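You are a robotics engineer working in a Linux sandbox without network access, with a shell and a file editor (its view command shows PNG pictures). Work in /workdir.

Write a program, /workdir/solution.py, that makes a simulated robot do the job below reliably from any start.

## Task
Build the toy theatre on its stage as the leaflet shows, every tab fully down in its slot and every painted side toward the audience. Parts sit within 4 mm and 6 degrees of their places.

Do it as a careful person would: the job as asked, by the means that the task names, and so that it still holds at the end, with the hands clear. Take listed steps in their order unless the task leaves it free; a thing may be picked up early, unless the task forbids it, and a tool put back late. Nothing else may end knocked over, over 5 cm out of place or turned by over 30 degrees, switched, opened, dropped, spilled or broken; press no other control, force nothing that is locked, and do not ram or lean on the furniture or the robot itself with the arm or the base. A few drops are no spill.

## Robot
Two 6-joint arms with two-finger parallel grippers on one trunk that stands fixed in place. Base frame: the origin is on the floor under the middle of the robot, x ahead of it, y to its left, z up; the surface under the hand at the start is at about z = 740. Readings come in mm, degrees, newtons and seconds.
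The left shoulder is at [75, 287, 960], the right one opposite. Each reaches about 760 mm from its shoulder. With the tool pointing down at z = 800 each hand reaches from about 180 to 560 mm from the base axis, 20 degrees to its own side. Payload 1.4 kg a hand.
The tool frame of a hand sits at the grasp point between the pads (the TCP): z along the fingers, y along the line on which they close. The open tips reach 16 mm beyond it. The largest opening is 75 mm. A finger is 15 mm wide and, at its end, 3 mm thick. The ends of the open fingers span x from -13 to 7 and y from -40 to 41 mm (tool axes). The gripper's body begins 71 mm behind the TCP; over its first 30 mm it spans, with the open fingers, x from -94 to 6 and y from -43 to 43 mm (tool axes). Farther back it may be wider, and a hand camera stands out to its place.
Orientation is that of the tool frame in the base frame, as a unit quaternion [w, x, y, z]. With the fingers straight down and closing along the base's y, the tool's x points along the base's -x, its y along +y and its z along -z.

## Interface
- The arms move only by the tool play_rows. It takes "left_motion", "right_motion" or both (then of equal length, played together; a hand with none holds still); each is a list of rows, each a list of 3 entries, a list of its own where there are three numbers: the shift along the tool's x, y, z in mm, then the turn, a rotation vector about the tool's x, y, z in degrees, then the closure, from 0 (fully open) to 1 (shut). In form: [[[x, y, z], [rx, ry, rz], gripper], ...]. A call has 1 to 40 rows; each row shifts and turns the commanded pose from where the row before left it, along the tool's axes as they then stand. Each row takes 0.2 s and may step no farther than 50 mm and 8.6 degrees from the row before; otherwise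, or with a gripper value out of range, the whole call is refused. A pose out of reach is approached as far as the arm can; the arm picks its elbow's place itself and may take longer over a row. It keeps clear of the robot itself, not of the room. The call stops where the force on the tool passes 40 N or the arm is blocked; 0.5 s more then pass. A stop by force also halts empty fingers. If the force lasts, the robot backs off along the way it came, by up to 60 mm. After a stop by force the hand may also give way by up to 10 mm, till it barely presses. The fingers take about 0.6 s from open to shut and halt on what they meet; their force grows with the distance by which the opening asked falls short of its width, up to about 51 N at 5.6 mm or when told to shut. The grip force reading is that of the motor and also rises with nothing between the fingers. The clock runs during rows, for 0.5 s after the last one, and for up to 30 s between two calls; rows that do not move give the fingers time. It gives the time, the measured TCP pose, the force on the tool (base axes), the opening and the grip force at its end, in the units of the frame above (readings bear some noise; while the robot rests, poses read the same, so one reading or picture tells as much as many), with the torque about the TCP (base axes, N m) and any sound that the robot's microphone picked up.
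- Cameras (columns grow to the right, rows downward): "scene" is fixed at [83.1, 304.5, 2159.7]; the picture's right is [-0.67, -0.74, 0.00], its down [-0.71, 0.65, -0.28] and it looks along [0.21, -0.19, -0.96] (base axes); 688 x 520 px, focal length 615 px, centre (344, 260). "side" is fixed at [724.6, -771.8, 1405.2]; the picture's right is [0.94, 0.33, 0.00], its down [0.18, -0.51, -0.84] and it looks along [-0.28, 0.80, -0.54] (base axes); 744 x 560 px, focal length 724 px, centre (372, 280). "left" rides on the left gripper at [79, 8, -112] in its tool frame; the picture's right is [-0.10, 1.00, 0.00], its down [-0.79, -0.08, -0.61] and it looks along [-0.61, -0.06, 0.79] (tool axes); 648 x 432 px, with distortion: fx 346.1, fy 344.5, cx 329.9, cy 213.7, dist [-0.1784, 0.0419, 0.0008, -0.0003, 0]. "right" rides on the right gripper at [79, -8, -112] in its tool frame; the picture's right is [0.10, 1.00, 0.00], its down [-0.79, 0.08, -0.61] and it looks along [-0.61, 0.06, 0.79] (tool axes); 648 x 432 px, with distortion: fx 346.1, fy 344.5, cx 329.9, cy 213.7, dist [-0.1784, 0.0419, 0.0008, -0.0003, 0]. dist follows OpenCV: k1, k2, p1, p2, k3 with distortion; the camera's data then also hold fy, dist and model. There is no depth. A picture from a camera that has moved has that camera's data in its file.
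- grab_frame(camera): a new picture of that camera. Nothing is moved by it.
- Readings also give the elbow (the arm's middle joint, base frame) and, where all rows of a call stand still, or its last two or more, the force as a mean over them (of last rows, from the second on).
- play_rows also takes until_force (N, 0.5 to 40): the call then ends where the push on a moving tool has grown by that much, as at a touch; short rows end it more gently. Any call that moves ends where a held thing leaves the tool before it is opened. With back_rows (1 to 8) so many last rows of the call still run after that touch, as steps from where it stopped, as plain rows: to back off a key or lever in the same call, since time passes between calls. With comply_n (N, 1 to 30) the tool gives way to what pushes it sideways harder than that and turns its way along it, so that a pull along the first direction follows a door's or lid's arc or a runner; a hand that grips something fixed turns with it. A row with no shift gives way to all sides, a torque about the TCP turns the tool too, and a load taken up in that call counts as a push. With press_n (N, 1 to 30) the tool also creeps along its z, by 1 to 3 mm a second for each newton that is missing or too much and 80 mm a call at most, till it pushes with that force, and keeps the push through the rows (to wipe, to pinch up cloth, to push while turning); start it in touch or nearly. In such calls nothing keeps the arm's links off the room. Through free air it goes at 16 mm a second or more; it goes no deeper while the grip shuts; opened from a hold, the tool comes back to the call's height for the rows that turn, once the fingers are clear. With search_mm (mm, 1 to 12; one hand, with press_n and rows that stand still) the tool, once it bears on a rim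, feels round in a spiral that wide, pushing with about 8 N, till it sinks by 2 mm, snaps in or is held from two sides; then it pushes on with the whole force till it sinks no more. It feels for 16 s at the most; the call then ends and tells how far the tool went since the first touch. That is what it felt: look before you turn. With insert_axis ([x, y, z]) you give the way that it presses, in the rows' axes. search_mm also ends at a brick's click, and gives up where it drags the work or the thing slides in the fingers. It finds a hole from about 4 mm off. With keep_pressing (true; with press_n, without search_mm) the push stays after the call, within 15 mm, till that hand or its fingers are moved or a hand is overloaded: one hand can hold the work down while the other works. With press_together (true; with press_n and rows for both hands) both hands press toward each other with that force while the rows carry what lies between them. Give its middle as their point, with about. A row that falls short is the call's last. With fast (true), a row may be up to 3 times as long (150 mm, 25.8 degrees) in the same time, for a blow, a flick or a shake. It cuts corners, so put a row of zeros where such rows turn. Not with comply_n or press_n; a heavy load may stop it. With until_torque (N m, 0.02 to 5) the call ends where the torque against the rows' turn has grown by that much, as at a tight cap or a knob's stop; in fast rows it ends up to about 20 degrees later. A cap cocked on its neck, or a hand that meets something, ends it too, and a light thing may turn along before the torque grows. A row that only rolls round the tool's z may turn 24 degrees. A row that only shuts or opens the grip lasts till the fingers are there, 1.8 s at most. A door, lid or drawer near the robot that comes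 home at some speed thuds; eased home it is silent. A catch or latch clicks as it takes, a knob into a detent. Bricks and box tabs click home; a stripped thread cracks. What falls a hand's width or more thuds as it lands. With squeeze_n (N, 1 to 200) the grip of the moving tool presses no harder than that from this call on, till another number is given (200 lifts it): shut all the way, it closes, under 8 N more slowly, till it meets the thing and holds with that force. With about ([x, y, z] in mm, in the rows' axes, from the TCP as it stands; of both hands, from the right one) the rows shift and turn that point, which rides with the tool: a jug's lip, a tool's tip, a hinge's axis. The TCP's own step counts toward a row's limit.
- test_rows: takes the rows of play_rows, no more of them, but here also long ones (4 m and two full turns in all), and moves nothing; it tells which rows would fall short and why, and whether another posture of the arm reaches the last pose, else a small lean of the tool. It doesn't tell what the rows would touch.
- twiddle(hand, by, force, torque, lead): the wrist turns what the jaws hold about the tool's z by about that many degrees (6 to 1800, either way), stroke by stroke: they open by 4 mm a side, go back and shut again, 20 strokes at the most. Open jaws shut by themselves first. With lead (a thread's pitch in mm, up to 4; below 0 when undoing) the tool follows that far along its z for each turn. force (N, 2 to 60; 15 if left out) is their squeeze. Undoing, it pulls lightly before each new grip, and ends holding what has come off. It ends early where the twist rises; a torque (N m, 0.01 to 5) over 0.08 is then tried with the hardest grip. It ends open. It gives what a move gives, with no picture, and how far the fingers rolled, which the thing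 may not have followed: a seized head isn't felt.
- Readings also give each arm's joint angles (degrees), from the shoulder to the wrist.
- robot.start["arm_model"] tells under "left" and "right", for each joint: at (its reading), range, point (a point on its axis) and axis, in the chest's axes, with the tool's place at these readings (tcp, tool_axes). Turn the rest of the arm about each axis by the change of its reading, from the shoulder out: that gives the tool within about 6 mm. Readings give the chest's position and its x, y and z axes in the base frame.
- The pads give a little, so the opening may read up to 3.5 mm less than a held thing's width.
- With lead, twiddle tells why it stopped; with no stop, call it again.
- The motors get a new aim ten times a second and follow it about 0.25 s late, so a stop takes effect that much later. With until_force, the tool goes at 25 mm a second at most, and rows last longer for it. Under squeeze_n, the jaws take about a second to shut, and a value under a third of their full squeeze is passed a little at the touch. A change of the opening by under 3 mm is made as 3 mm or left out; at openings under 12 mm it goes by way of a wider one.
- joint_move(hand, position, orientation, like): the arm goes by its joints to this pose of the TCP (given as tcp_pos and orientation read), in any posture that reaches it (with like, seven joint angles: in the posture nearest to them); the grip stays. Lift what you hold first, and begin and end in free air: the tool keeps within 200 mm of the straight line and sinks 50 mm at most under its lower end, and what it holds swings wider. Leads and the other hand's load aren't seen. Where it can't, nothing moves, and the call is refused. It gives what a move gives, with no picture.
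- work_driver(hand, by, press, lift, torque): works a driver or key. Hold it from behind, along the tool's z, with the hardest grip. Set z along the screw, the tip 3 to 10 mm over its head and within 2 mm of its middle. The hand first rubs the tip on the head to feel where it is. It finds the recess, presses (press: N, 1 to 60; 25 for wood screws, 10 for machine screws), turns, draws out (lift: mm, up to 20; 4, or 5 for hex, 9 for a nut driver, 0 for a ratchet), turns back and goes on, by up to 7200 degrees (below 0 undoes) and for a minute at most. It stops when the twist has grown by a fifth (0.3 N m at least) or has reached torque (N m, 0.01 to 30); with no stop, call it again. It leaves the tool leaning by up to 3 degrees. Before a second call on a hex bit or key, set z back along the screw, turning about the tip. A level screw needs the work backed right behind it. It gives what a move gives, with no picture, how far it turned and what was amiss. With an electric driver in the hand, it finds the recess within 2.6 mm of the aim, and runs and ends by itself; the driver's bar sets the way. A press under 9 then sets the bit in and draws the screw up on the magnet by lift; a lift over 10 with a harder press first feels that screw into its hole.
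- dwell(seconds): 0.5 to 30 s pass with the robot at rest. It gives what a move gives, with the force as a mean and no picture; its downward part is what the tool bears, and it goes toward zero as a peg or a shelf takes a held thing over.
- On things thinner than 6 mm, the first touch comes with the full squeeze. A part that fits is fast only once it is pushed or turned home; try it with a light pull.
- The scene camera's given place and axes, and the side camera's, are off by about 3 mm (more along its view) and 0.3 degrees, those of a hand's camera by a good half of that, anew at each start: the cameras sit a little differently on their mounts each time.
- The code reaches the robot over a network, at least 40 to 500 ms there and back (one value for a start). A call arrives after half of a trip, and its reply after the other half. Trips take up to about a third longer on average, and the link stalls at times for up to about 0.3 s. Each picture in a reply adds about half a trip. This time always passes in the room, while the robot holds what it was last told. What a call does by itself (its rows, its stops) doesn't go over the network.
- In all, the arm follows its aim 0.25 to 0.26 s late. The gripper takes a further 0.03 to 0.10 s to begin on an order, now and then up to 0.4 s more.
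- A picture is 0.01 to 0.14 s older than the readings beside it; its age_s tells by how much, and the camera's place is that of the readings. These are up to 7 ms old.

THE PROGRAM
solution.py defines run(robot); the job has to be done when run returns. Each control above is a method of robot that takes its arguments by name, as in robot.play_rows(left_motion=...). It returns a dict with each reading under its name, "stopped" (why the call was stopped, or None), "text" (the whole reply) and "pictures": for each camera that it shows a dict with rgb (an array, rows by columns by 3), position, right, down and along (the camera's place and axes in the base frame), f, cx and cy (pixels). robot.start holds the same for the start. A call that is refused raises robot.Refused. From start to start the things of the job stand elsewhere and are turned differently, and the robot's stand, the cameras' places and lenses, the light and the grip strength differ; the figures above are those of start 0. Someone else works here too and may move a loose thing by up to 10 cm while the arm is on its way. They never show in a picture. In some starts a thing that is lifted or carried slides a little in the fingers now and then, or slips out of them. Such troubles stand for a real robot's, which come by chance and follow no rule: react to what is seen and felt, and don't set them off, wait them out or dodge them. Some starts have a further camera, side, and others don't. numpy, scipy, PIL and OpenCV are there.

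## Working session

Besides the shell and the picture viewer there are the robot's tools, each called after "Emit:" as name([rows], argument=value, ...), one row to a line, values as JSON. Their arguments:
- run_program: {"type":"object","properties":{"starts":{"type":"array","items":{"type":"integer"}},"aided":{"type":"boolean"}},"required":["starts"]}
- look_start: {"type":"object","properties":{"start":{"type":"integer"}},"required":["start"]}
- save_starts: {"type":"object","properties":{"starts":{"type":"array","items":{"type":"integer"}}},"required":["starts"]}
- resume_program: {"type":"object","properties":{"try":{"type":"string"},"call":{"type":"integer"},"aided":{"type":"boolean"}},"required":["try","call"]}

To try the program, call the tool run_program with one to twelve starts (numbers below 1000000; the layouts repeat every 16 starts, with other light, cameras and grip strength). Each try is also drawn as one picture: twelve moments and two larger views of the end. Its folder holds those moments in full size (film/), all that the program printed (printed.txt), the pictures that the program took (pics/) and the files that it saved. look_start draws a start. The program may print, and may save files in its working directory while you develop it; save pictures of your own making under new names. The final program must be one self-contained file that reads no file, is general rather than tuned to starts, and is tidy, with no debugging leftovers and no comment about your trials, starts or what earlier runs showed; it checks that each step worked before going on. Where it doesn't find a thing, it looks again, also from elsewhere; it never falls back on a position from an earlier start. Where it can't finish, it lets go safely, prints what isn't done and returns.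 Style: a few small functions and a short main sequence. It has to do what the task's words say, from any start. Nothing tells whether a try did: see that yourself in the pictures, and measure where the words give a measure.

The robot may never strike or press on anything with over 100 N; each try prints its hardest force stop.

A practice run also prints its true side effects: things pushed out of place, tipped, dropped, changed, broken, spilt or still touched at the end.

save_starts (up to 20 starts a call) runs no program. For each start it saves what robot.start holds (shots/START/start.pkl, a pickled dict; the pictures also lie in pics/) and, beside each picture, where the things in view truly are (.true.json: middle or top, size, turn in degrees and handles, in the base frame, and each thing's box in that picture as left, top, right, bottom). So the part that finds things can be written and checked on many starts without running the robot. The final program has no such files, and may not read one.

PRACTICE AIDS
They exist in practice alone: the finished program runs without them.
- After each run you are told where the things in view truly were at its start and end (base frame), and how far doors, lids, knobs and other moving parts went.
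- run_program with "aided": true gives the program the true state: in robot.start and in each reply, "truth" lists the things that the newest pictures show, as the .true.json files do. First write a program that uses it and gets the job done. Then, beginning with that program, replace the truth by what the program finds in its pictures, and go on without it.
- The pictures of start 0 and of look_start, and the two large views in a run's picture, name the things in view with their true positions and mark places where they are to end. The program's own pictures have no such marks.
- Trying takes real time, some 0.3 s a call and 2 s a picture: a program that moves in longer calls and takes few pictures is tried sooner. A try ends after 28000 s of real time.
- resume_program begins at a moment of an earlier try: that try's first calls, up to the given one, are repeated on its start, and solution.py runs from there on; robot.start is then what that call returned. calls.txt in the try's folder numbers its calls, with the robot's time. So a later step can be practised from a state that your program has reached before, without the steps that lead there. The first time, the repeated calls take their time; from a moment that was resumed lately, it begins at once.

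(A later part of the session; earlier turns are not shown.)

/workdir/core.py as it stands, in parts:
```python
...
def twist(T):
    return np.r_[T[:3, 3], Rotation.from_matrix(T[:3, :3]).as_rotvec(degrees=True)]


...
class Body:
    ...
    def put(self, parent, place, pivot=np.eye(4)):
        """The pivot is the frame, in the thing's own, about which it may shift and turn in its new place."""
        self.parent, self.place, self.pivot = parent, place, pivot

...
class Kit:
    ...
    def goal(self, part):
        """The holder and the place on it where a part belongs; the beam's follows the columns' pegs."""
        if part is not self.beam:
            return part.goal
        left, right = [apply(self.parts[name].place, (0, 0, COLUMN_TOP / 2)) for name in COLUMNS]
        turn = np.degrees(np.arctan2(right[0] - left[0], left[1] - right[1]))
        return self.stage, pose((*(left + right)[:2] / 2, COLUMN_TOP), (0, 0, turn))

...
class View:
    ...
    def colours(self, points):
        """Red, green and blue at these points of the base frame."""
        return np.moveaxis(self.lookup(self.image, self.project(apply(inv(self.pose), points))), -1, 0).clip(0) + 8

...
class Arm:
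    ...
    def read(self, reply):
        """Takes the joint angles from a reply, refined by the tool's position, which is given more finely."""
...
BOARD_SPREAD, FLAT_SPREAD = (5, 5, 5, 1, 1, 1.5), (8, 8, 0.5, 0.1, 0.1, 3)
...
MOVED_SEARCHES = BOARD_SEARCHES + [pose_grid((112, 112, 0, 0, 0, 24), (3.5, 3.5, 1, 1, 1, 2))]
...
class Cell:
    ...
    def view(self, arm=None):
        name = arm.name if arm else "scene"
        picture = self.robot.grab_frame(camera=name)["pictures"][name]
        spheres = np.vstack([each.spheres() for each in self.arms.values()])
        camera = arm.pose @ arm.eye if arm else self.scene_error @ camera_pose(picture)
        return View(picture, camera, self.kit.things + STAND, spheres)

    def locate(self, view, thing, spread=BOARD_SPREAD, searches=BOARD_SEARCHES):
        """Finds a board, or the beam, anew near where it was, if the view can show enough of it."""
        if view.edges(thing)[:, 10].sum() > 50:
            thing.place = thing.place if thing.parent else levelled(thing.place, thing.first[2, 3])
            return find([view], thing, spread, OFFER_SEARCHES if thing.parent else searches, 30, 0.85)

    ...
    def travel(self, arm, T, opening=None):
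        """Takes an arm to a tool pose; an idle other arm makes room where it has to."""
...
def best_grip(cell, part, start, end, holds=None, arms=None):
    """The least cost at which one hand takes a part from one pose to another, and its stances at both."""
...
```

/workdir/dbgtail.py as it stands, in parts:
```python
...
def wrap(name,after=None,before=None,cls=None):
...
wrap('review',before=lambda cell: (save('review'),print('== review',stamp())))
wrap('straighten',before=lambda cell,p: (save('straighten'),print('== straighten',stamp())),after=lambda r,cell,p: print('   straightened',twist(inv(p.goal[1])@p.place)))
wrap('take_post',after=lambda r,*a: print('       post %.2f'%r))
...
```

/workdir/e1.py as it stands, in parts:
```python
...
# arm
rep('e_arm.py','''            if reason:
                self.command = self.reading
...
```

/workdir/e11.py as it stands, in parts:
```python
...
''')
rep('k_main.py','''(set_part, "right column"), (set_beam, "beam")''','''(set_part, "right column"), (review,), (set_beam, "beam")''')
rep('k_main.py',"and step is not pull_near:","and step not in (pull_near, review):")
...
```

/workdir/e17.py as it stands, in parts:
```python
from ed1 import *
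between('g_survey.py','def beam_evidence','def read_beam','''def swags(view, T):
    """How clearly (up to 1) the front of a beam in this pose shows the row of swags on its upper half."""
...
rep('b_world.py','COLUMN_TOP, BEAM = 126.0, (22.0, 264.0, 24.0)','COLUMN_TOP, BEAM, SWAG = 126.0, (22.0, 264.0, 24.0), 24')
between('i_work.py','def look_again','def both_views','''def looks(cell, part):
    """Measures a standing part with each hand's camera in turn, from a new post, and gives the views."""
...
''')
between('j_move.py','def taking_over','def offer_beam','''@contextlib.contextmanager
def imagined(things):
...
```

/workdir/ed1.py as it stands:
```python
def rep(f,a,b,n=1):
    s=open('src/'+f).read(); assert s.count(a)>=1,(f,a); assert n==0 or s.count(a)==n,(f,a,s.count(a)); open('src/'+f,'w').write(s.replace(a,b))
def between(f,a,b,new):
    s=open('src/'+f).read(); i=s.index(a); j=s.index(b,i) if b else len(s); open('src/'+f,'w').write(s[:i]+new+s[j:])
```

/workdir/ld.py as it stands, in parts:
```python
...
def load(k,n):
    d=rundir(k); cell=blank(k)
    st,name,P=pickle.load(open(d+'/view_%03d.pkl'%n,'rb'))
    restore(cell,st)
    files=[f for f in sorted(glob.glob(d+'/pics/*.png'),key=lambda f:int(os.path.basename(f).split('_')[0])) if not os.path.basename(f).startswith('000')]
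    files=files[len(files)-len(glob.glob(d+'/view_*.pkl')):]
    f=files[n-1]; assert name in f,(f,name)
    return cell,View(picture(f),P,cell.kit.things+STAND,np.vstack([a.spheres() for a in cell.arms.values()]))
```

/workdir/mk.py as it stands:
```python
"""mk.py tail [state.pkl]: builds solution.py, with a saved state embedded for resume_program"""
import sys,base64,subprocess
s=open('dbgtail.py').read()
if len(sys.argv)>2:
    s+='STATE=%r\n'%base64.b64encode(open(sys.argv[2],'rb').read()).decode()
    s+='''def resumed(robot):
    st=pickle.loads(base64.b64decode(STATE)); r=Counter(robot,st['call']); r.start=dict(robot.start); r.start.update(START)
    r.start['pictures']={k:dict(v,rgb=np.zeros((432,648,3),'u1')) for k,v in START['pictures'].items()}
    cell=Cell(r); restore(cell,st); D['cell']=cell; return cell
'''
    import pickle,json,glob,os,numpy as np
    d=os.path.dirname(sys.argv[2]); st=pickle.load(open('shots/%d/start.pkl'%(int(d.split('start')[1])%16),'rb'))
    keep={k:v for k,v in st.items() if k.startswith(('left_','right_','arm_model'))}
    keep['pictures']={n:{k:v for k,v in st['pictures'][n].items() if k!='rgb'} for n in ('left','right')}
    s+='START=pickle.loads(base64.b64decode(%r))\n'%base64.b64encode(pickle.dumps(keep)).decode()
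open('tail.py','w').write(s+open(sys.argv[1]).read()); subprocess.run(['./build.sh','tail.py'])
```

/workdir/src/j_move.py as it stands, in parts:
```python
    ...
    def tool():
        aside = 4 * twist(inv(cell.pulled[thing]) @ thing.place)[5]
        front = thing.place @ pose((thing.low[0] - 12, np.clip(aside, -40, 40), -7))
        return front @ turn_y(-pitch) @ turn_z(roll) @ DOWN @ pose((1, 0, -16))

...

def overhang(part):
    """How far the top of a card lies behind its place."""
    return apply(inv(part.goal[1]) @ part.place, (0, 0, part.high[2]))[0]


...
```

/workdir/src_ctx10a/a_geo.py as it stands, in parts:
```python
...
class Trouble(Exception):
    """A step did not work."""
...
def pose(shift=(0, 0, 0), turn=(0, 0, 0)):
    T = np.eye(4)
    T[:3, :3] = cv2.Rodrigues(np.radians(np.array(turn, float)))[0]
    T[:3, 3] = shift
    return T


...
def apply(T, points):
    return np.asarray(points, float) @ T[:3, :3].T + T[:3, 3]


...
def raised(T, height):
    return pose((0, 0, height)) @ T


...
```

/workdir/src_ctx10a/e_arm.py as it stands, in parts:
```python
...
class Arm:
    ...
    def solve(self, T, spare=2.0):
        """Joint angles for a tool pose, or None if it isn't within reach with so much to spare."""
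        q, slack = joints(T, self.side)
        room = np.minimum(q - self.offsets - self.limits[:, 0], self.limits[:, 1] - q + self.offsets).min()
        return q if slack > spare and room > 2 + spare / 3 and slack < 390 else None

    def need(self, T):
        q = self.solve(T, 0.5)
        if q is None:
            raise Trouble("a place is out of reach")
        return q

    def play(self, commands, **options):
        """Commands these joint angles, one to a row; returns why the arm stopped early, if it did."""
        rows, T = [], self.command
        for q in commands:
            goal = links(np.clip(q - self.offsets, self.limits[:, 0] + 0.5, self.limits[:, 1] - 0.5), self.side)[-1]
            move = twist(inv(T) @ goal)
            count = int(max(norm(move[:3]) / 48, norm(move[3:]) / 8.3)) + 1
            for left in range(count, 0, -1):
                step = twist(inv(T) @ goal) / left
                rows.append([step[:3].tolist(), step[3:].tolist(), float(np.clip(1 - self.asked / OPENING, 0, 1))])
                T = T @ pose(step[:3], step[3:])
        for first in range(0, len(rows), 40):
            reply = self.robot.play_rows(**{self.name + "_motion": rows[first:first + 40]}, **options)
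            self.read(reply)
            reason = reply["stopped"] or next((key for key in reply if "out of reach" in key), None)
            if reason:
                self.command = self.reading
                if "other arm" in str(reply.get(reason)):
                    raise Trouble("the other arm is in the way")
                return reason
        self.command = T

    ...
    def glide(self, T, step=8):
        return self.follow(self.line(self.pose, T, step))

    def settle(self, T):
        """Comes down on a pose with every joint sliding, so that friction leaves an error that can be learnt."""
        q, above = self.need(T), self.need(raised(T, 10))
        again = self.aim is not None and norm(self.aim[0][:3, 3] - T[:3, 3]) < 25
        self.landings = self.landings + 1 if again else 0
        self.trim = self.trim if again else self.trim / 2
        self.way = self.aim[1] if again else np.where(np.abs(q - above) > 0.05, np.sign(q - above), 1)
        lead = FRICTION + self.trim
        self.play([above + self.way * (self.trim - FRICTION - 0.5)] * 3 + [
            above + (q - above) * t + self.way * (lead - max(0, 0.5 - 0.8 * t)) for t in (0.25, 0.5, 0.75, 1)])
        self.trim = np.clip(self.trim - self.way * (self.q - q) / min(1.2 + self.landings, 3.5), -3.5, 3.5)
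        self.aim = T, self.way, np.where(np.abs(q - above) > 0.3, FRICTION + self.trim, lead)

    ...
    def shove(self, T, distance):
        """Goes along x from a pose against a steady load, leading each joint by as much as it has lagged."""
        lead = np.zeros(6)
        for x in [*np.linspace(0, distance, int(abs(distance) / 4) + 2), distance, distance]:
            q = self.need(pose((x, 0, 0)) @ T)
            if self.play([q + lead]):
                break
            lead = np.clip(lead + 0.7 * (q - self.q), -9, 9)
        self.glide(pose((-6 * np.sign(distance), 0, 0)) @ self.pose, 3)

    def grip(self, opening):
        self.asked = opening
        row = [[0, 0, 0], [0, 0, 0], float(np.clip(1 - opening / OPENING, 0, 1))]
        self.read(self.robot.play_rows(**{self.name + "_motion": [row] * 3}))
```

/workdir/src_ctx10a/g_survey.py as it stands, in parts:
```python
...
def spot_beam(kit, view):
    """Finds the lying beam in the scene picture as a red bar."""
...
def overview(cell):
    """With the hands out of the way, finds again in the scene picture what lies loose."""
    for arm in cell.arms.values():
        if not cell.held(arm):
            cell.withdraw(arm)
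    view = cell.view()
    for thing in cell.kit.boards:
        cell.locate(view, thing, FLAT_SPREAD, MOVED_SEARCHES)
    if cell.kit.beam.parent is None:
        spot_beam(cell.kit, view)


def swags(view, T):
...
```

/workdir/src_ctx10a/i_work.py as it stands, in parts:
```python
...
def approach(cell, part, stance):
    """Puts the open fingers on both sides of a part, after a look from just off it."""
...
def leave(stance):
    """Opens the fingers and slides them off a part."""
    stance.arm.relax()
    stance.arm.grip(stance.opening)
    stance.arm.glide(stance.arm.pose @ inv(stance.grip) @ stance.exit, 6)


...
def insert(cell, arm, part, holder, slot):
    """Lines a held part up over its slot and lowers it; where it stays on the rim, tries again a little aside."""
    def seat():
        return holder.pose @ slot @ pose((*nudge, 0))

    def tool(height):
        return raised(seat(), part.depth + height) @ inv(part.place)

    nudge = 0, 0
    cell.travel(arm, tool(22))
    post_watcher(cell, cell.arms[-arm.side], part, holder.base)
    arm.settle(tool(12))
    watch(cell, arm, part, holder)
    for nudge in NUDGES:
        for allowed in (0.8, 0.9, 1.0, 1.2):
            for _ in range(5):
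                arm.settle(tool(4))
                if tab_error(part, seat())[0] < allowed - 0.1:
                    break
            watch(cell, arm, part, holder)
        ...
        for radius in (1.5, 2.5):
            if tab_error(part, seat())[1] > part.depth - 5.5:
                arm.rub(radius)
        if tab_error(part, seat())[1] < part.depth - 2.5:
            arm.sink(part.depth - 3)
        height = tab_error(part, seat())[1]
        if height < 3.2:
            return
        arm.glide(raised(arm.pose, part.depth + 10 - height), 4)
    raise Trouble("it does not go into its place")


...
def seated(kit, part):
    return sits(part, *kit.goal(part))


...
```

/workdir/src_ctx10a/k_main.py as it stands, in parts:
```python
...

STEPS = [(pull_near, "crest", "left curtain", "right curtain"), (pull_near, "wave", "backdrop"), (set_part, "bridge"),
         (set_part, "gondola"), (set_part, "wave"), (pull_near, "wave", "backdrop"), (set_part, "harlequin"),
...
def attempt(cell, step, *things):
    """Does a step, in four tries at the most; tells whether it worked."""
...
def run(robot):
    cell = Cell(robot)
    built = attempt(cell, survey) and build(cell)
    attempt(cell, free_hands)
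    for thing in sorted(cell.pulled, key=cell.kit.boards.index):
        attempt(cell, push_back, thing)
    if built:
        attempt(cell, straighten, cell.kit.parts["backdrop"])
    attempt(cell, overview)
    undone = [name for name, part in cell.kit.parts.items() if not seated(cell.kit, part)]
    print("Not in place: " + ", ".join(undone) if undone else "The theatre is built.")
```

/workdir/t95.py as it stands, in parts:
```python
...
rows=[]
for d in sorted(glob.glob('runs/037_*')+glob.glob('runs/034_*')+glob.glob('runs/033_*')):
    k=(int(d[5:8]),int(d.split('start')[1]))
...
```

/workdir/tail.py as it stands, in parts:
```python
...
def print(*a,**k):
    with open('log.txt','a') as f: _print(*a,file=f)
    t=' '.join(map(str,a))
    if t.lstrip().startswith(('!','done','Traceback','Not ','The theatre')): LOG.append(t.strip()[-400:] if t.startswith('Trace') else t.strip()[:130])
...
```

```bash
cd /workdir; cp -r src src_ctx11a; cat > e18.py <<'EOF'
from ed1 import *
rep('e_arm.py','''    def play(self, commands, **options):''','''    def above(self, T, height):
        """The tool pose so far above this one, or as far as the arm reaches."""
        return next((raised(T, h) for h in np.arange(height, 0, -2) if self.solve(raised(T, h), 0.5) is not None), T)

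    def play(self, commands, **options):''')
rep('e_arm.py','q, above = self.need(T), self.need(raised(T, 10))','q, above = self.need(T), self.need(self.above(T, 10))')
rep('e_arm.py','int(abs(distance) / 4) + 2), distance, distance]:','int(abs(distance) / 4) + 2), *[distance] * 5]:')
rep('i_work.py','cell.travel(arm, tool(22))','cell.travel(arm, arm.above(tool(4), 18))')
rep('i_work.py','arm.settle(tool(12))','arm.settle(arm.above(tool(4), 8))')
rep('i_work.py','arm.glide(raised(arm.pose, part.depth + 10 - height), 4)','arm.glide(arm.above(arm.pose, part.depth + 10 - height), 4)')
rep('g_survey.py','''        spot_beam(cell.kit, view)
''','''        spot_beam(cell.kit, view)
    return view
''')
between('j_move.py','def overhang(part):',None,'''def overhang(view, part):
    """How far the top of a tall card, a bright line in the scene picture, lies behind its place."""
    offsets = np.arange(-15, 15.1, 0.5)
    points = apply(part.pose, [[(x, y, part.high[2]) for x in offsets] for y in range(int(part.low[1]), int(part.high[1]))])
    profile = view.colours(points).min(0).mean(0)
    return offsets[6:-6][(2 * profile[6:-6] - profile[:-12] - profile[12:]).argmax()]


def stand_up(cell, part, aside):
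    """Stands a leaning card upright, between fingers that stop short of gripping it."""
    stances = best_grip(cell, part, part.pose, part.pose)[1]
    if stances is None:
        raise Trouble("no grip reaches it")
    arm = stances[0].arm
    approach(cell, part, stances[0])
    T = part.pose @ pose((aside, 0, 0)) @ stances[0].grip
    for _ in range(6):
        arm.settle(T)
        if abs(arm.pose[0, 3] - T[0, 3]) < 0.4:
            break
    arm.grip(part.thickness + 1.5)
    leave(stances[0])


def straighten(cell, part):
    """Sees to it that a tall card does not lean as far as its slot allows."""
    part.put(*part.goal)
    aside = 0
    for _ in range(4):
        behind = overhang(overview(cell), part)
        if abs(behind) < 5.5:
            return
        aside -= 0.8 * np.sign(behind)
        stand_up(cell, part, aside)
    raise Trouble("it leans in its slot")


''')
between('k_main.py','    if built:\n',None,'''    if built:
        attempt(cell, straighten, cell.kit.parts["backdrop"])
    attempt(cell, overview)
    undone = [name for name, part in cell.kit.parts.items() if not seated(cell.kit, part)]
    print("The theatre is built." if built else "Not in place: " + ", ".join(undone))
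''')
EOF
python3 e18.py; ./build.sh; tail -5 src/j_move.py; head -3 src/k_main.py; cat src/a_geo.py | head -40
cat > t97.py <<'EOF'
from ld import *
for d in sorted(glob.glob('runs/037_*')+glob.glob('runs/034_*')+glob.glob('runs/033_*')):
    k=(int(d[5:8]),int(d.split('start')[1]))
    n=len(glob.glob(d+'/view_*.pkl'))
    cell,v=load(k,n)
    kit=cell.kit; p=kit.parts['backdrop']
    if p.parent is not kit.stage or v.size[0]>800: continue
    cell.locate(v,kit.stage,FLAT_SPREAD,MOVED_SEARCHES); p.put(*p.goal)
    print(k[1],overhang(v,p),end='; ')
EOF
python3 t97.py
```

```text
        aside -= 0.8 * np.sign(behind)
        stand_up(cell, part, aside)
    raise Trouble("it leans in its slot")


# ---------------------------------------------------------------- the job

STEPS = [(pull_near, "crest", "left curtain", "right curtain"), (pull_near, "wave", "backdrop"), (set_part, "bridge"),
"""Builds the toy theatre. Lengths are in mm, angles in degrees, poses are 4 x 4 matrices."""
import contextlib
import itertools

import cv2
import numpy as np
from numpy.linalg import inv, norm
from scipy.optimize import least_squares
from scipy.sparse.csgraph import dijkstra
from scipy.spatial.distance import cdist
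from scipy.spatial.transform import Rotation


class Trouble(Exception):
    """A step did not work."""


# ---------------------------------------------------------------- geometry

def pose(shift=(0, 0, 0), turn=(0, 0, 0)):
    T = np.eye(4)
    T[:3, :3] = cv2.Rodrigues(np.radians(np.array(turn, float)))[0]
    T[:3, 3] = shift
    return T


def twist(T):
    return np.r_[T[:3, 3], Rotation.from_matrix(T[:3, :3]).as_rotvec(degrees=True)]


def apply(T, points):
    return np.asarray(points, float) @ T[:3, :3].T + T[:3, 3]


def unit(v):
    return v / (norm(v, axis=-1, keepdims=True) + 1e-12)


def raised(T, height):
    return pose((0, 0, height)) @ T
101 0.0; 106 0.5; 108 -0.5; 109 -10.0; 110 4.5; 96 0.5; 98 -1.0; 116 4.5; 117 5.5; 121 0.0; 122 3.5; 125 3.5; 126 8.0; 129 -4.5; 130 -8.0; 131 -1.0; 133 0.5; 134 -0.5; 135 -1.0; 138 -7.0; 139 0.5; 140 -6.5; 143 -0.5; 
```

```bash
cd /workdir; python3 - <<'EOF'
s=open('dbgtail.py').read()
s=s.replace("""after=lambda r,cell,p: print('   straightened',twist(inv(p.goal[1])@p.place)))""","""after=lambda r,cell,p: print('   straightened'))
wrap('overhang',after=lambda r,*a: print('   !overhang' if abs(r)>=5.5 else '   overhang',r))""")
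open('dbgtail.py','w').write(s)
EOF
python3 mk.py tail0.py; python3 -m pyflakes core.py 2>/dev/null; OMP_NUM_THREADS=1 timeout 500 python3 mc.py 500 4
```

```text
500 L4  12s
501 L5  19s
502 L6 [l 409>398] backdrop:20 15s
503 L7 [r 447>420] [l 467>383] [s 482>446] 27s
```

Emit:
run_program(starts=[144,145,146,147,148,149,150,151,152,153,154,156])

```text
start 144: the program ran to its end; ended at 2081 s after 768 calls; force stops 0; side effects: none; picture: runs/038_start144/film.png
truly, at the start (base frame, mm): toy stage middle [485.0, 40.0, 760.0], turned -90.0 degrees; cream bridge middle [460.0, 372.0, 795.0], turned -90.0 degrees; black gondola middle [405.0, 270.0, 781.0], turned -90.0 degrees; teal wave strip middle [350.0, 364.0, 771.0], turned -90.0 degrees; red harlequin figure middle [405.0, -270.0, 791.0], turned -90.0 degrees; pink lady figure middle [405.0, -326.0, 791.0], turned -90.0 degrees; white clown figure middle [405.0, -158.0, 794.0], turned -90.0 degrees; black doctor figure middle [405.0, -215.0, 792.0], turned -90.0 degrees; orange house middle [515.0, 252.0, 822.0], turned -90.0 degrees; pink house middle [515.0, 342.0, 822.0], turned -90.0 degrees; blue backdrop middle [572.0, 322.0, 829.0], turned -90.0 degrees; left red curtain middle [570.0, -172.0, 822.0], turned -90.0 degrees; right red curtain middle [570.0, -252.0, 822.0], turned -90.0 degrees; gold mask crest middle [350.0, -242.0, 784.0], turned -90.0 degrees; striped column middle [515.0, -287.0, 829.0], turned -90.0 degrees; striped column middle [515.0, -334.0, 829.0], turned -90.0 degrees
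truly, at the end (base frame, mm): toy stage middle [456.0, 36.0, 760.0], turned -89.0 degrees; cream bridge middle [513.0, 36.0, 800.0], turned -89.0 degrees; black gondola middle [485.0, 35.0, 786.0], turned -89.0 degrees; teal wave strip middle [457.0, 35.0, 776.0], turned -89.0 degrees; red harlequin figure middle [429.0, 90.0, 796.0], turned -89.0 degrees; pink lady figure middle [429.0, 53.0, 796.0], turned -89.0 degrees; white clown figure middle [430.0, 17.0, 799.0], turned -89.0 degrees; black doctor figure middle [430.0, -19.0, 797.0], turned -90.0 degrees; orange house middle [516.0, 121.0, 827.0], turned -89.0 degrees; pink house middle [514.0, -48.0, 827.0], turned -89.0 degrees; blue backdrop middle [541.0, 37.0, 834.0], turned -89.0 degrees; left red curtain middle [400.0, 127.0, 827.0], turned -89.0 degrees; right red curtain middle [406.0, -56.0, 827.0], turned -89.0 degrees; gold mask crest middle [374.0, 35.0, 939.0], turned -89.0 degrees; striped column middle [372.0, 151.0, 834.0], turned -90.0 degrees; striped column middle [375.0, -81.0, 834.0], turned -89.0 degrees
The theatre is built.
done t2079 c768 p174 r3240

start 145: the program ran to its end; ended at 1697 s after 528 calls; force stops 0; side effects: none; picture: runs/038_start145/film.png
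truly, at the start (base frame, mm): toy stage middle [388.0, 21.0, 760.0], turned -92.0 degrees; cream bridge middle [371.0, 354.0, 795.0], turned -92.0 degrees; black gondola middle [314.0, 253.0, 781.0], turned -92.0 degrees; teal wave strip middle [261.0, 348.0, 771.0], turned -92.0 degrees; red harlequin figure middle [299.0, -287.0, 791.0], turned -92.0 degrees; pink lady figure middle [298.0, -343.0, 791.0], turned -92.0 degrees; white clown figure middle [302.0, -175.0, 794.0], turned -92.0 degrees; black doctor figure middle [301.0, -232.0, 792.0], turned -92.0 degrees; orange house middle [423.0, 232.0, 822.0], turned -92.0 degrees; pink house middle [426.0, 322.0, 822.0], turned -92.0 degrees; blue backdrop middle [482.0, 301.0, 829.0], turned -92.0 degrees; left red curtain middle [467.0, -193.0, 822.0], turned -92.0 degrees; right red curtain middle [465.0, -273.0, 822.0], turned -92.0 degrees; gold mask crest middle [245.0, -257.0, 784.0], turned -92.0 degrees; striped column middle [409.0, -307.0, 829.0], turned -92.0 degrees; striped column middle [408.0, -354.0, 829.0], turned -92.0 degrees
truly, at the end (base frame, mm): toy stage middle [388.0, 21.0, 760.0], turned -92.0 degrees; cream bridge middle [446.0, 19.0, 800.0], turned -91.0 degrees; black gondola middle [418.0, 20.0, 786.0], turned -92.0 degrees; teal wave strip middle [390.0, 21.0, 776.0], turned -92.0 degrees; red harlequin figure middle [363.0, 76.0, 796.0], turned -92.0 degrees; pink lady figure middle [362.0, 39.0, 796.0], turned -92.0 degrees; white clown figure middle [361.0, 3.0, 799.0], turned -91.0 degrees; black doctor figure middle [360.0, -33.0, 797.0], turned -92.0 degrees; orange house middle [446.0, 103.0, 827.0], turned -92.0 degrees; pink house middle [443.0, -65.0, 827.0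], turned -92.0 degrees; blue backdrop middle [472.0, 19.0, 834.0], turned -92.0 degrees; left red curtain middle [336.0, 114.0, 827.0], turned -92.0 degrees; right red curtain middle [335.0, -69.0, 827.0], turned -92.0 degrees; gold mask crest middle [306.0, 23.0, 939.0], turned -91.0 degrees; striped column middle [309.0, 139.0, 834.0], turned -91.0 degrees; striped column middle [303.0, -93.0, 834.0], turned -92.0 degrees
!stopped c450 play_rows stopped in row 5 (left hand): the held thing left the tool; the commanded pose is now the measured one
!TROUBLE stopped in row 5 (left hand): the held thing left the tool; the commanded pose is now the measured one t1430 c450 p132 r2
The theatre is built.
done t1696 c528 p158 r2741

start 146: the program ran to its end; ended at 2102 s after 732 calls; force stops 0; side effects: none; picture: runs/038_start146/film.png
truly, at the start (base frame, mm): toy stage middle [490.0, -4.0, 760.0], turned -90.0 degrees; cream bridge middle [466.0, 328.0, 795.0], turned -90.0 degrees; black gondola middle [411.0, 225.0, 781.0], turned -90.0 degrees; teal wave strip middle [356.0, 320.0, 771.0], turned -90.0 degrees; red harlequin figure middle [410.0, -314.0, 791.0], turned -90.0 degrees; pink lady figure middle [409.0, -370.0, 791.0], turned -90.0 degrees; white clown figure middle [410.0, -203.0, 794.0], turned -90.0 degrees; black doctor figure middle [410.0, -259.0, 792.0], turned -90.0 degrees; orange house middle [521.0, 208.0, 822.0], turned -90.0 degrees; pink house middle [521.0, 298.0, 822.0], turned -90.0 degrees; blue backdrop middle [577.0, 278.0, 829.0], turned -90.0 degrees; left red curtain middle [575.0, -216.0, 822.0], turned -90.0 degrees; right red curtain middle [575.0, -296.0, 822.0], turned -90.0 degrees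; gold mask crest middle [355.0, -286.0, 784.0], turned -90.0 degrees; striped column middle [519.0, -331.0, 829.0], turned -90.0 degrees; striped column middle [519.0, -378.0, 829.0], turned -90.0 degrees
truly, at the end (base frame, mm): toy stage middle [456.0, -9.0, 760.0], turned -92.0 degrees; cream bridge middle [514.0, -12.0, 800.0], turned -93.0 degrees; black gondola middle [486.0, -11.0, 786.0], turned -92.0 degrees; teal wave strip middle [458.0, -9.0, 776.0], turned -92.0 degrees; red harlequin figure middle [432.0, 46.0, 796.0], turned -93.0 degrees; pink lady figure middle [431.0, 9.0, 796.0], turned -92.0 degrees; white clown figure middle [429.0, -27.0, 799.0], turned -92.0 degrees; black doctor figure middle [428.0, -63.0, 797.0], turned -93.0 degrees; orange house middle [517.0, 73.0, 827.0], turned -92.0 degrees; pink house middle [510.0, -96.0, 827.0], turned -92.0 degrees; blue backdrop middle [542.0, -13.0, 834.0], turned -92.0 degrees; left red curtain middle [404.0, 85.0, 827.0], turned -93.0 degrees; right red curtain middle [398.0, -99.0, 827.0], turned -92.0 degrees; gold mask crest middle [374.0, -5.0, 939.0], turned -92.0 degrees; striped column middle [379.0, 110.0, 834.0], turned -92.0 degrees; striped column middle [369.0, -121.0, 834.0], turned -93.0 degrees
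!TROUBLE the left column is not seen where it should be t1715 c591 p141 r2776 ['review', 'jolted', 'measure', 'find', 'find']
!find failed v141 left column
The theatre is built.
done t2101 c732 p166 r3228

start 147: the program ran to its end; ended at 1655 s after 510 calls; force stops 0; side effects: none; picture: runs/038_start147/film.png
truly, at the start (base frame, mm): toy stage middle [392.0, 112.0, 760.0], turned -89.0 degrees; cream bridge middle [363.0, 444.0, 795.0], turned -89.0 degrees; black gondola middle [309.0, 341.0, 781.0], turned -89.0 degrees; teal wave strip middle [254.0, 435.0, 771.0], turned -89.0 degrees; red harlequin figure middle [315.0, -199.0, 791.0], turned -89.0 degrees; pink lady figure middle [315.0, -255.0, 791.0], turned -89.0 degrees; white clown figure middle [314.0, -87.0, 794.0], turned -89.0 degrees; black doctor figure middle [314.0, -143.0, 792.0], turned -89.0 degrees; orange house middle [420.0, 325.0, 822.0], turned -89.0 degrees; pink house middle [419.0, 415.0, 822.0], turned -89.0 degrees; blue backdrop middle [476.0, 395.0, 829.0], turned -89.0 degrees; left red curtain middle [479.0, -99.0, 822.0], turned -89.0 degrees; right red curtain middle [479.0, -179.0, 822.0], turned -89.0 degrees; gold mask crest middle [259.0, -171.0, 784.0], turned -89.0 degrees; striped column middle [425.0, -214.0, 829.0], turned -89.0 degrees; striped column middle [425.0, -261.0, 829.0], turned -89.0 degrees
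truly, at the end (base frame, mm): toy stage middle [392.0, 112.0, 760.0], turned -89.0 degrees; cream bridge middle [450.0, 113.0, 800.0], turned -89.0 degrees; black gondola middle [422.0, 112.0, 786.0], turned -90.0 degrees; teal wave strip middle [394.0, 112.0, 776.0], turned -90.0 degrees; red harlequin figure middle [365.0, 166.0, 796.0], turned -90.0 degrees; pink lady figure middle [365.0, 130.0, 796.0], turned -90.0 degrees; white clown figure middle [366.0, 94.0, 799.0], turned -89.0 degrees; black doctor figure middle [366.0, 57.0, 797.0], turned -90.0 degrees; orange house middle [449.0, 197.0, 827.0], turned -90.0 degrees; pink house middle [454.0, 29.0, 827.0], turned -89.0 degrees; blue backdrop middle [478.0, 113.0, 834.0], turned -90.0 degrees; left red curtain middle [340.0, 204.0, 827.0], turned -90.0 degrees; right red curtain middle [339.0, 20.0, 827.0], turned -90.0 degrees; gold mask crest middle [310.0, 111.0, 939.0], turned -89.0 degrees; striped column middle [309.0, 227.0, 834.0], turned -92.0 degrees; striped column middle [311.0, -4.0, 834.0], turned -89.0 degrees
!TROUBLE the beam is not seen where it should be t144 c40 p16 r163 ['inspect_beam', 'read_beam', 'locate', 'find', 'find']
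!find failed v16 beam
!TROUBLE the beam is not seen where it should be t144 c40 p16 r169 ['inspect_beam', 'read_beam', 'locate', 'find', 'find']
!find failed v16 beam
The theatre is built.
done t1653 c510 p143 r2650

start 148: the program ran to its end; ended at 1572 s after 504 calls; force stops 1, the hardest at 40 N; side effects: none; picture: runs/038_start148/film.png
truly, at the start (base frame, mm): toy stage middle [388.0, 46.0, 760.0], turned -91.0 degrees; cream bridge middle [371.0, 379.0, 795.0], turned -91.0 degrees; black gondola middle [313.0, 277.0, 781.0], turned -91.0 degrees; teal wave strip middle [261.0, 373.0, 771.0], turned -91.0 degrees; red harlequin figure middle [300.0, -262.0, 791.0], turned -91.0 degrees; pink lady figure middle [299.0, -318.0, 791.0], turned -91.0 degrees; white clown figure middle [303.0, -151.0, 794.0], turned -91.0 degrees; black doctor figure middle [301.0, -207.0, 792.0], turned -91.0 degrees; orange house middle [423.0, 257.0, 822.0], turned -91.0 degrees; pink house middle [425.0, 347.0, 822.0], turned -91.0 degrees; blue backdrop middle [481.0, 326.0, 829.0], turned -91.0 degrees; left red curtain middle [467.0, -168.0, 822.0], turned -91.0 degrees; right red curtain middle [465.0, -248.0, 822.0], turned -91.0 degrees; gold mask crest middle [246.0, -233.0, 784.0], turned -91.0 degrees; striped column middle [410.0, -282.0, 829.0], turned -91.0 degrees; striped column middle [408.0, -329.0, 829.0], turned -91.0 degrees
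truly, at the end (base frame, mm): toy stage middle [388.0, 46.0, 760.0], turned -91.0 degrees; cream bridge middle [446.0, 44.0, 800.0], turned -91.0 degrees; black gondola middle [418.0, 44.0, 786.0], turned -92.0 degrees; teal wave strip middle [390.0, 46.0, 776.0], turned -91.0 degrees; red harlequin figure middle [363.0, 100.0, 796.0], turned -91.0 degrees; pink lady figure middle [362.0, 64.0, 796.0], turned -91.0 degrees; white clown figure middle [361.0, 28.0, 799.0], turned -91.0 degrees; black doctor figure middle [361.0, -8.0, 797.0], turned -91.0 degrees; orange house middle [448.0, 128.0, 827.0], turned -91.0 degrees; pink house middle [444.0, -40.0, 827.0], turned -91.0 degrees; blue backdrop middle [474.0, 43.0, 834.0], turned -91.0 degrees; left red curtain middle [336.0, 139.0, 827.0], turned -91.0 degrees; right red curtain middle [334.0, -45.0, 827.0], turned -92.0 degrees; gold mask crest middle [306.0, 49.0, 939.0], turned -92.0 degrees; striped column middle [309.0, 164.0, 834.0], turned -91.0 degrees; striped column middle [303.0, -68.0, 834.0], turned -91.0 degrees
!stopped c478 play_rows stopped in row 1 (right hand): the force on the tool passed its limit at 40 N (the readings are from after
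The theatre is built.
done t1571 c504 p147 r2430

start 149: the program ran to its end; ended at 1802 s after 627 calls; force stops 0; side effects: none; picture: runs/038_start149/film.png
truly, at the start (base frame, mm): toy stage middle [446.0, -85.0, 760.0], turned -90.0 degrees; cream bridge middle [421.0, 247.0, 795.0], turned -90.0 degrees; black gondola middle [366.0, 145.0, 781.0], turned -90.0 degrees; teal wave strip middle [311.0, 239.0, 771.0], turned -90.0 degrees; red harlequin figure middle [365.0, -395.0, 791.0], turned -90.0 degrees; pink lady figure middle [365.0, -451.0, 791.0], turned -90.0 degrees; white clown figure middle [366.0, -283.0, 794.0], turned -90.0 degrees; black doctor figure middle [365.0, -339.0, 792.0], turned -90.0 degrees; orange house middle [476.0, 127.0, 822.0], turned -90.0 degrees; pink house middle [476.0, 217.0, 822.0], turned -90.0 degrees; blue backdrop middle [533.0, 197.0, 829.0], turned -90.0 degrees; left red curtain middle [531.0, -297.0, 822.0], turned -90.0 degrees; right red curtain middle [530.0, -376.0, 822.0], turned -90.0 degrees; gold mask crest middle [310.0, -366.0, 784.0], turned -90.0 degrees; striped column middle [475.0, -412.0, 829.0], turned -90.0 degrees; striped column middle [475.0, -459.0, 829.0], turned -90.0 degrees
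truly, at the end (base frame, mm): toy stage middle [446.0, -85.0, 760.0], turned -90.0 degrees; cream bridge middle [504.0, -85.0, 800.0], turned -90.0 degrees; black gondola middle [476.0, -85.0, 786.0], turned -90.0 degrees; teal wave strip middle [448.0, -85.0, 776.0], turned -90.0 degrees; red harlequin figure middle [420.0, -31.0, 796.0], turned -90.0 degrees; pink lady figure middle [420.0, -67.0, 796.0], turned -90.0 degrees; white clown figure middle [420.0, -103.0, 799.0], turned -90.0 degrees; black doctor figure middle [420.0, -139.0, 797.0], turned -90.0 degrees; orange house middle [504.0, -1.0, 827.0], turned -90.0 degrees; pink house middle [504.0, -169.0, 827.0], turned -90.0 degrees; blue backdrop middle [532.0, -85.0, 834.0], turned -90.0 degrees; left red curtain middle [392.0, 8.0, 827.0], turned -90.0 degrees; right red curtain middle [392.0, -176.0, 827.0], turned -90.0 degrees; gold mask crest middle [364.0, -84.0, 939.0], turned -90.0 degrees; striped column middle [364.0, 32.0, 834.0], turned -90.0 degrees; striped column middle [364.0, -201.0, 834.0], turned -90.0 degrees
The theatre is built.
done t1802 c627 p169 r2916

start 150: the program ran to its end; ended at 2015 s after 632 calls; force stops 0; side effects: none; picture: runs/038_start150/film.png
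truly, at the start (base frame, mm): toy stage middle [429.0, 57.0, 760.0], turned -90.0 degrees; cream bridge middle [406.0, 389.0, 795.0], turned -90.0 degrees; black gondola middle [351.0, 287.0, 781.0], turned -90.0 degrees; teal wave strip middle [296.0, 381.0, 771.0], turned -90.0 degrees; red harlequin figure middle [347.0, -253.0, 791.0], turned -90.0 degrees; pink lady figure middle [347.0, -309.0, 791.0], turned -90.0 degrees; white clown figure middle [348.0, -141.0, 794.0], turned -90.0 degrees; black doctor figure middle [348.0, -198.0, 792.0], turned -90.0 degrees; orange house middle [461.0, 268.0, 822.0], turned -90.0 degrees; pink house middle [461.0, 358.0, 822.0], turned -90.0 degrees; blue backdrop middle [518.0, 338.0, 829.0], turned -90.0 degrees; left red curtain middle [513.0, -156.0, 822.0], turned -90.0 degrees; right red curtain middle [512.0, -236.0, 822.0], turned -90.0 degrees; gold mask crest middle [292.0, -225.0, 784.0], turned -90.0 degrees; striped column middle [457.0, -271.0, 829.0], turned -90.0 degrees; striped column middle [457.0, -318.0, 829.0], turned -90.0 degrees
truly, at the end (base frame, mm): toy stage middle [429.0, 57.0, 760.0], turned -90.0 degrees; cream bridge middle [487.0, 57.0, 800.0], turned -90.0 degrees; black gondola middle [460.0, 55.0, 786.0], turned -90.0 degrees; teal wave strip middle [431.0, 56.0, 776.0], turned -91.0 degrees; red harlequin figure middle [404.0, 111.0, 796.0], turned -90.0 degrees; pink lady figure middle [403.0, 74.0, 796.0], turned -90.0 degrees; white clown figure middle [403.0, 38.0, 799.0], turned -90.0 degrees; black doctor figure middle [403.0, 2.0, 797.0], turned -90.0 degrees; orange house middle [488.0, 140.0, 827.0], turned -90.0 degrees; pink house middle [487.0, -28.0, 827.0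], turned -91.0 degrees; blue backdrop middle [515.0, 56.0, 834.0], turned -90.0 degrees; left red curtain middle [376.0, 149.0, 827.0], turned -90.0 degrees; right red curtain middle [375.0, -35.0, 827.0], turned -91.0 degrees; gold mask crest middle [348.0, 58.0, 939.0], turned -90.0 degrees; striped column middle [348.0, 173.0, 834.0], turned -91.0 degrees; striped column middle [346.0, -59.0, 834.0], turned -91.0 degrees
The theatre is built.
done t2013 c632 p164 r3119

start 151: the program ran to its end; ended at 2468 s after 811 calls; force stops 0; side effects: none; picture: runs/038_start151/film.png
truly, at the start (base frame, mm): toy stage middle [480.0, 154.0, 760.0], turned -90.0 degrees; cream bridge middle [453.0, 486.0, 795.0], turned -90.0 degrees; black gondola middle [399.0, 383.0, 781.0], turned -90.0 degrees; teal wave strip middle [343.0, 477.0, 771.0], turned -90.0 degrees; red harlequin figure middle [402.0, -157.0, 791.0], turned -90.0 degrees; pink lady figure middle [403.0, -213.0, 791.0], turned -90.0 degrees; white clown figure middle [402.0, -45.0, 794.0], turned -90.0 degrees; black doctor figure middle [402.0, -101.0, 792.0], turned -90.0 degrees; orange house middle [509.0, 366.0, 822.0], turned -90.0 degrees; pink house middle [508.0, 456.0, 822.0], turned -90.0 degrees; blue backdrop middle [565.0, 436.0, 829.0], turned -90.0 degrees; left red curtain middle [567.0, -58.0, 822.0], turned -90.0 degrees; right red curtain middle [567.0, -138.0, 822.0], turned -90.0 degrees; gold mask crest middle [347.0, -129.0, 784.0], turned -90.0 degrees; striped column middle [512.0, -173.0, 829.0], turned -90.0 degrees; striped column middle [513.0, -220.0, 829.0], turned -90.0 degrees
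truly, at the end (base frame, mm): toy stage middle [442.0, 154.0, 760.0], turned -90.0 degrees; cream bridge middle [500.0, 154.0, 800.0], turned -90.0 degrees; black gondola middle [472.0, 153.0, 786.0], turned -90.0 degrees; teal wave strip middle [444.0, 154.0, 776.0], turned -90.0 degrees; red harlequin figure middle [417.0, 208.0, 796.0], turned -90.0 degrees; pink lady figure middle [417.0, 172.0, 796.0], turned -90.0 degrees; white clown figure middle [416.0, 136.0, 799.0], turned -90.0 degrees; black doctor figure middle [416.0, 99.0, 797.0], turned -90.0 degrees; orange house middle [504.0, 238.0, 827.0], turned -90.0 degrees; pink house middle [503.0, 70.0, 827.0], turned -90.0 degrees; blue backdrop middle [528.0, 154.0, 834.0], turned -90.0 degrees; left red curtain middle [389.0, 246.0, 827.0], turned -90.0 degrees; right red curtain middle [388.0, 63.0, 827.0], turned -91.0 degrees; gold mask crest middle [361.0, 154.0, 939.0], turned -90.0 degrees; striped column middle [361.0, 271.0, 834.0], turned -90.0 degrees; striped column middle [360.0, 39.0, 834.0], turned -91.0 degrees
!overhang -8.0
The theatre is built.
done t2467 c811 p182 r3603

start 152: the program ran to its end; ended at 1914 s after 648 calls; force stops 0; side effects: none; picture: runs/038_start152/film.png
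truly, at the start (base frame, mm): toy stage middle [484.0, 132.0, 760.0], turned -90.0 degrees; cream bridge middle [460.0, 464.0, 795.0], turned -90.0 degrees; black gondola middle [405.0, 361.0, 781.0], turned -90.0 degrees; teal wave strip middle [350.0, 456.0, 771.0], turned -90.0 degrees; red harlequin figure middle [404.0, -178.0, 791.0], turned -90.0 degrees; pink lady figure middle [403.0, -235.0, 791.0], turned -90.0 degrees; white clown figure middle [404.0, -67.0, 794.0], turned -90.0 degrees; black doctor figure middle [404.0, -123.0, 792.0], turned -90.0 degrees; orange house middle [515.0, 344.0, 822.0], turned -90.0 degrees; pink house middle [515.0, 434.0, 822.0], turned -90.0 degrees; blue backdrop middle [572.0, 413.0, 829.0], turned -90.0 degrees; left red curtain middle [569.0, -81.0, 822.0], turned -90.0 degrees; right red curtain middle [569.0, -160.0, 822.0], turned -90.0 degrees; gold mask crest middle [349.0, -150.0, 784.0], turned -90.0 degrees; striped column middle [514.0, -195.0, 829.0], turned -90.0 degrees; striped column middle [513.0, -242.0, 829.0], turned -90.0 degrees
truly, at the end (base frame, mm): toy stage middle [449.0, 134.0, 760.0], turned -87.0 degrees; cream bridge middle [507.0, 137.0, 800.0], turned -87.0 degrees; black gondola middle [479.0, 135.0, 786.0], turned -87.0 degrees; teal wave strip middle [451.0, 134.0, 776.0], turned -87.0 degrees; red harlequin figure middle [421.0, 187.0, 796.0], turned -87.0 degrees; pink lady figure middle [422.0, 151.0, 796.0], turned -87.0 degrees; white clown figure middle [424.0, 114.0, 799.0], turned -87.0 degrees; black doctor figure middle [426.0, 78.0, 797.0], turned -87.0 degrees; orange house middle [503.0, 221.0, 827.0], turned -87.0 degrees; pink house middle [511.0, 53.0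, 827.0], turned -87.0 degrees; blue backdrop middle [535.0, 139.0, 834.0], turned -87.0 degrees; left red curtain middle [390.0, 223.0, 827.0], turned -87.0 degrees; right red curtain middle [400.0, 40.0, 827.0], turned -87.0 degrees; gold mask crest middle [346.0, -151.0, 784.0], turned -89.0 degrees; striped column middle [361.0, 246.0, 834.0], turned -85.0 degrees; striped column middle [373.0, 14.0, 834.0], turned -87.0 degrees
!TROUBLE the beam cannot be laid on a rack t1712 c579 p145 r2719 ['run', 'build', 'attempt', 'set_beam', 'park_beam']
!TROUBLE the beam cannot be laid on a rack t1741 c584 p148 r2755 ['run', 'build', 'attempt', 'set_beam', 'park_beam']
!TROUBLE the beam cannot be laid on a rack t1771 c589 p151 r2807 ['run', 'build', 'attempt', 'set_beam', 'park_beam']
!TROUBLE the beam cannot be laid on a rack t1810 c595 p154 r2853 ['run', 'build', 'attempt', 'set_beam', 'park_beam']
Not in place: beam, crest
done t1914 c648 p159 r2958

start 153: the program ran to its end; ended at 1908 s after 612 calls; force stops 0; side effects: none; picture: runs/038_start153/film.png
truly, at the start (base frame, mm): toy stage middle [439.0, -2.0, 760.0], turned -91.0 degrees; cream bridge middle [420.0, 331.0, 795.0], turned -91.0 degrees; black gondola middle [363.0, 229.0, 781.0], turned -91.0 degrees; teal wave strip middle [310.0, 324.0, 771.0], turned -91.0 degrees; red harlequin figure middle [355.0, -311.0, 791.0], turned -91.0 degrees; pink lady figure middle [354.0, -367.0, 791.0], turned -91.0 degrees; white clown figure middle [356.0, -199.0, 794.0], turned -91.0 degrees; black doctor figure middle [355.0, -255.0, 792.0], turned -91.0 degrees; orange house middle [473.0, 210.0, 822.0], turned -91.0 degrees; pink house middle [474.0, 300.0, 822.0], turned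 -91.0 degrees; blue backdrop middle [531.0, 279.0, 829.0], turned -91.0 degrees; left red curtain middle [521.0, -215.0, 822.0], turned -91.0 degrees; right red curtain middle [520.0, -295.0, 822.0], turned -91.0 degrees; gold mask crest middle [300.0, -282.0, 784.0], turned -91.0 degrees; striped column middle [464.0, -329.0, 829.0], turned -91.0 degrees; striped column middle [464.0, -376.0, 829.0], turned -91.0 degrees
truly, at the end (base frame, mm): toy stage middle [401.0, -4.0, 760.0], turned -95.0 degrees; cream bridge middle [458.0, -9.0, 800.0], turned -95.0 degrees; black gondola middle [431.0, -7.0, 786.0], turned -95.0 degrees; teal wave strip middle [402.0, -4.0, 776.0], turned -95.0 degrees; red harlequin figure middle [380.0, 53.0, 796.0], turned -95.0 degrees; pink lady figure middle [376.0, 16.0, 796.0], turned -96.0 degrees; white clown figure middle [373.0, -20.0, 799.0], turned -95.0 degrees; black doctor figure middle [370.0, -56.0, 797.0], turned -95.0 degrees; orange house middle [463.0, 74.0, 827.0], turned -95.0 degrees; pink house middle [451.0, -93.0, 827.0], turned -96.0 degrees; blue backdrop middle [486.0, -12.0, 834.0], turned -95.0 degrees; left red curtain middle [356.0, 93.0, 827.0], turned -96.0 degrees; right red curtain middle [338.0, -90.0, 827.0], turned -96.0 degrees; gold mask crest middle [318.0, 4.0, 939.0], turned -95.0 degrees; striped column middle [330.0, 120.0, 834.0], turned -95.0 degrees; striped column middle [308.0, -112.0, 834.0], turned -95.0 degrees
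The theatre is built.
done t1906 c612 p162 r2925

start 154: the program ran to its end; ended at 2613 s after 954 calls; force stops 0; side effects: none; picture: runs/038_start154/film.png
truly, at the start (base frame, mm): toy stage middle [523.0, 52.0, 760.0], turned -90.0 degrees; cream bridge middle [496.0, 384.0, 795.0], turned -90.0 degrees; black gondola middle [442.0, 281.0, 781.0], turned -90.0 degrees; teal wave strip middle [386.0, 374.0, 771.0], turned -90.0 degrees; red harlequin figure middle [446.0, -259.0, 791.0], turned -90.0 degrees; pink lady figure middle [446.0, -315.0, 791.0], turned -90.0 degrees; white clown figure middle [445.0, -147.0, 794.0], turned -90.0 degrees; black doctor figure middle [445.0, -204.0, 792.0], turned -90.0 degrees; orange house middle [552.0, 264.0, 822.0], turned -90.0 degrees; pink house middle [551.0, 354.0, 822.0], turned -90.0 degrees; blue backdrop middle [608.0, 334.0, 829.0], turned -90.0 degrees; left red curtain middle [610.0, -160.0, 822.0], turned -90.0 degrees; right red curtain middle [611.0, -239.0, 822.0], turned -90.0 degrees; gold mask crest middle [391.0, -231.0, 784.0], turned -90.0 degrees; striped column middle [556.0, -275.0, 829.0], turned -90.0 degrees; striped column middle [556.0, -322.0, 829.0], turned -90.0 degrees
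truly, at the end (base frame, mm): toy stage middle [498.0, 50.0, 760.0], turned -89.0 degrees; cream bridge middle [556.0, 50.0, 800.0], turned -89.0 degrees; black gondola middle [528.0, 49.0, 786.0], turned -89.0 degrees; teal wave strip middle [499.0, 49.0, 776.0], turned -89.0 degrees; red harlequin figure middle [471.0, 104.0, 796.0], turned -89.0 degrees; pink lady figure middle [471.0, 67.0, 796.0], turned -89.0 degrees; white clown figure middle [472.0, 31.0, 799.0], turned -89.0 degrees; black doctor figure middle [472.0, -5.0, 797.0], turned -89.0 degrees; orange house middle [551.0, 134.0, 827.0], turned -89.0 degrees; pink house middle [553.0, -34.0, 827.0], turned -89.0 degrees; blue backdrop middle [584.0, 51.0, 834.0], turned -89.0 degrees; left red curtain middle [442.0, 141.0, 827.0], turned -89.0 degrees; right red curtain middle [445.0, -43.0, 827.0], turned -89.0 degrees; gold mask crest middle [416.0, 50.0, 939.0], turned -89.0 degrees; striped column middle [414.0, 165.0, 834.0], turned -91.0 degrees; striped column middle [417.0, -67.0, 834.0], turned -91.0 degrees
!stopped c239 play_rows stopped in row 7 (left hand): the held thing left the tool; the commanded pose is now the measured one
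!TROUBLE it has left the fingers t671 c239 p48 r975 ['attempt', 'pull_near', 'park_beam', 'pick', 'check_hold']
!overhang 6.5
!overhang -9.5
The theatre is built.
done t2612 c954 p197 r3786

start 156: the program ran to its end; ended at 2522 s after 875 calls; force stops 0; side effects: none; picture: runs/038_start156/film.png
truly, at the start (base frame, mm): toy stage middle [530.0, 111.0, 760.0], turned -89.0 degrees; cream bridge middle [499.0, 443.0, 795.0], turned -89.0 degrees; black gondola middle [446.0, 339.0, 781.0], turned -89.0 degrees; teal wave strip middle [389.0, 433.0, 771.0], turned -89.0 degrees; red harlequin figure middle [455.0, -200.0, 791.0], turned -89.0 degrees; pink lady figure middle [455.0, -257.0, 791.0], turned -89.0 degrees; white clown figure middle [453.0, -89.0, 794.0], turned -89.0 degrees; black doctor figure middle [454.0, -145.0, 792.0], turned -89.0 degrees; orange house middle [556.0, 323.0, 822.0], turned -89.0 degrees; pink house middle [555.0, 414.0, 822.0], turned -89.0 degrees; blue backdrop middle [612.0, 394.0, 829.0], turned -89.0 degrees; left red curtain middle [618.0, -100.0, 822.0], turned -89.0 degrees; right red curtain middle [619.0, -179.0, 822.0], turned -89.0 degrees; gold mask crest middle [399.0, -173.0, 784.0], turned -89.0 degrees; striped column middle [565.0, -215.0, 829.0], turned -89.0 degrees; striped column middle [566.0, -262.0, 829.0], turned -89.0 degrees
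truly, at the end (base frame, mm): toy stage middle [491.0, 110.0, 760.0], turned -86.0 degrees; cream bridge middle [549.0, 114.0, 800.0], turned -86.0 degrees; black gondola middle [521.0, 111.0, 786.0], turned -86.0 degrees; teal wave strip middle [493.0, 110.0, 776.0], turned -86.0 degrees; red harlequin figure middle [462.0, 161.0, 796.0], turned -86.0 degrees; pink lady figure middle [464.0, 126.0, 796.0], turned -86.0 degrees; white clown figure middle [466.0, 89.0, 799.0], turned -86.0 degrees; black doctor figure middle [469.0, 54.0, 797.0], turned -86.0 degrees; orange house middle [543.0, 197.0, 827.0], turned -86.0 degrees; pink house middle [555.0, 30.0, 827.0], turned -86.0 degrees; blue backdrop middle [579.0, 115.0, 834.0], turned -86.0 degrees; left red curtain middle [434.0, 198.0, 827.0], turned -86.0 degrees; right red curtain middle [440.0, 15.0, 827.0], turned -86.0 degrees; gold mask crest middle [410.0, 104.0, 939.0], turned -86.0 degrees; striped column middle [402.0, 220.0, 834.0], turned -87.0 degrees; striped column middle [417.0, -12.0, 834.0], turned -86.0 degrees
!stopped c94 play_rows stopped in row 11 (left hand): the held thing left the tool; the commanded pose is now the measured one
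!TROUBLE stopped in row 11 (left hand): the held thing left the tool; the commanded pose is now the measured one t260 c94 p20 r332
!overhang -8.5
The theatre is built.
done t2520 c875 p172 r3697
```

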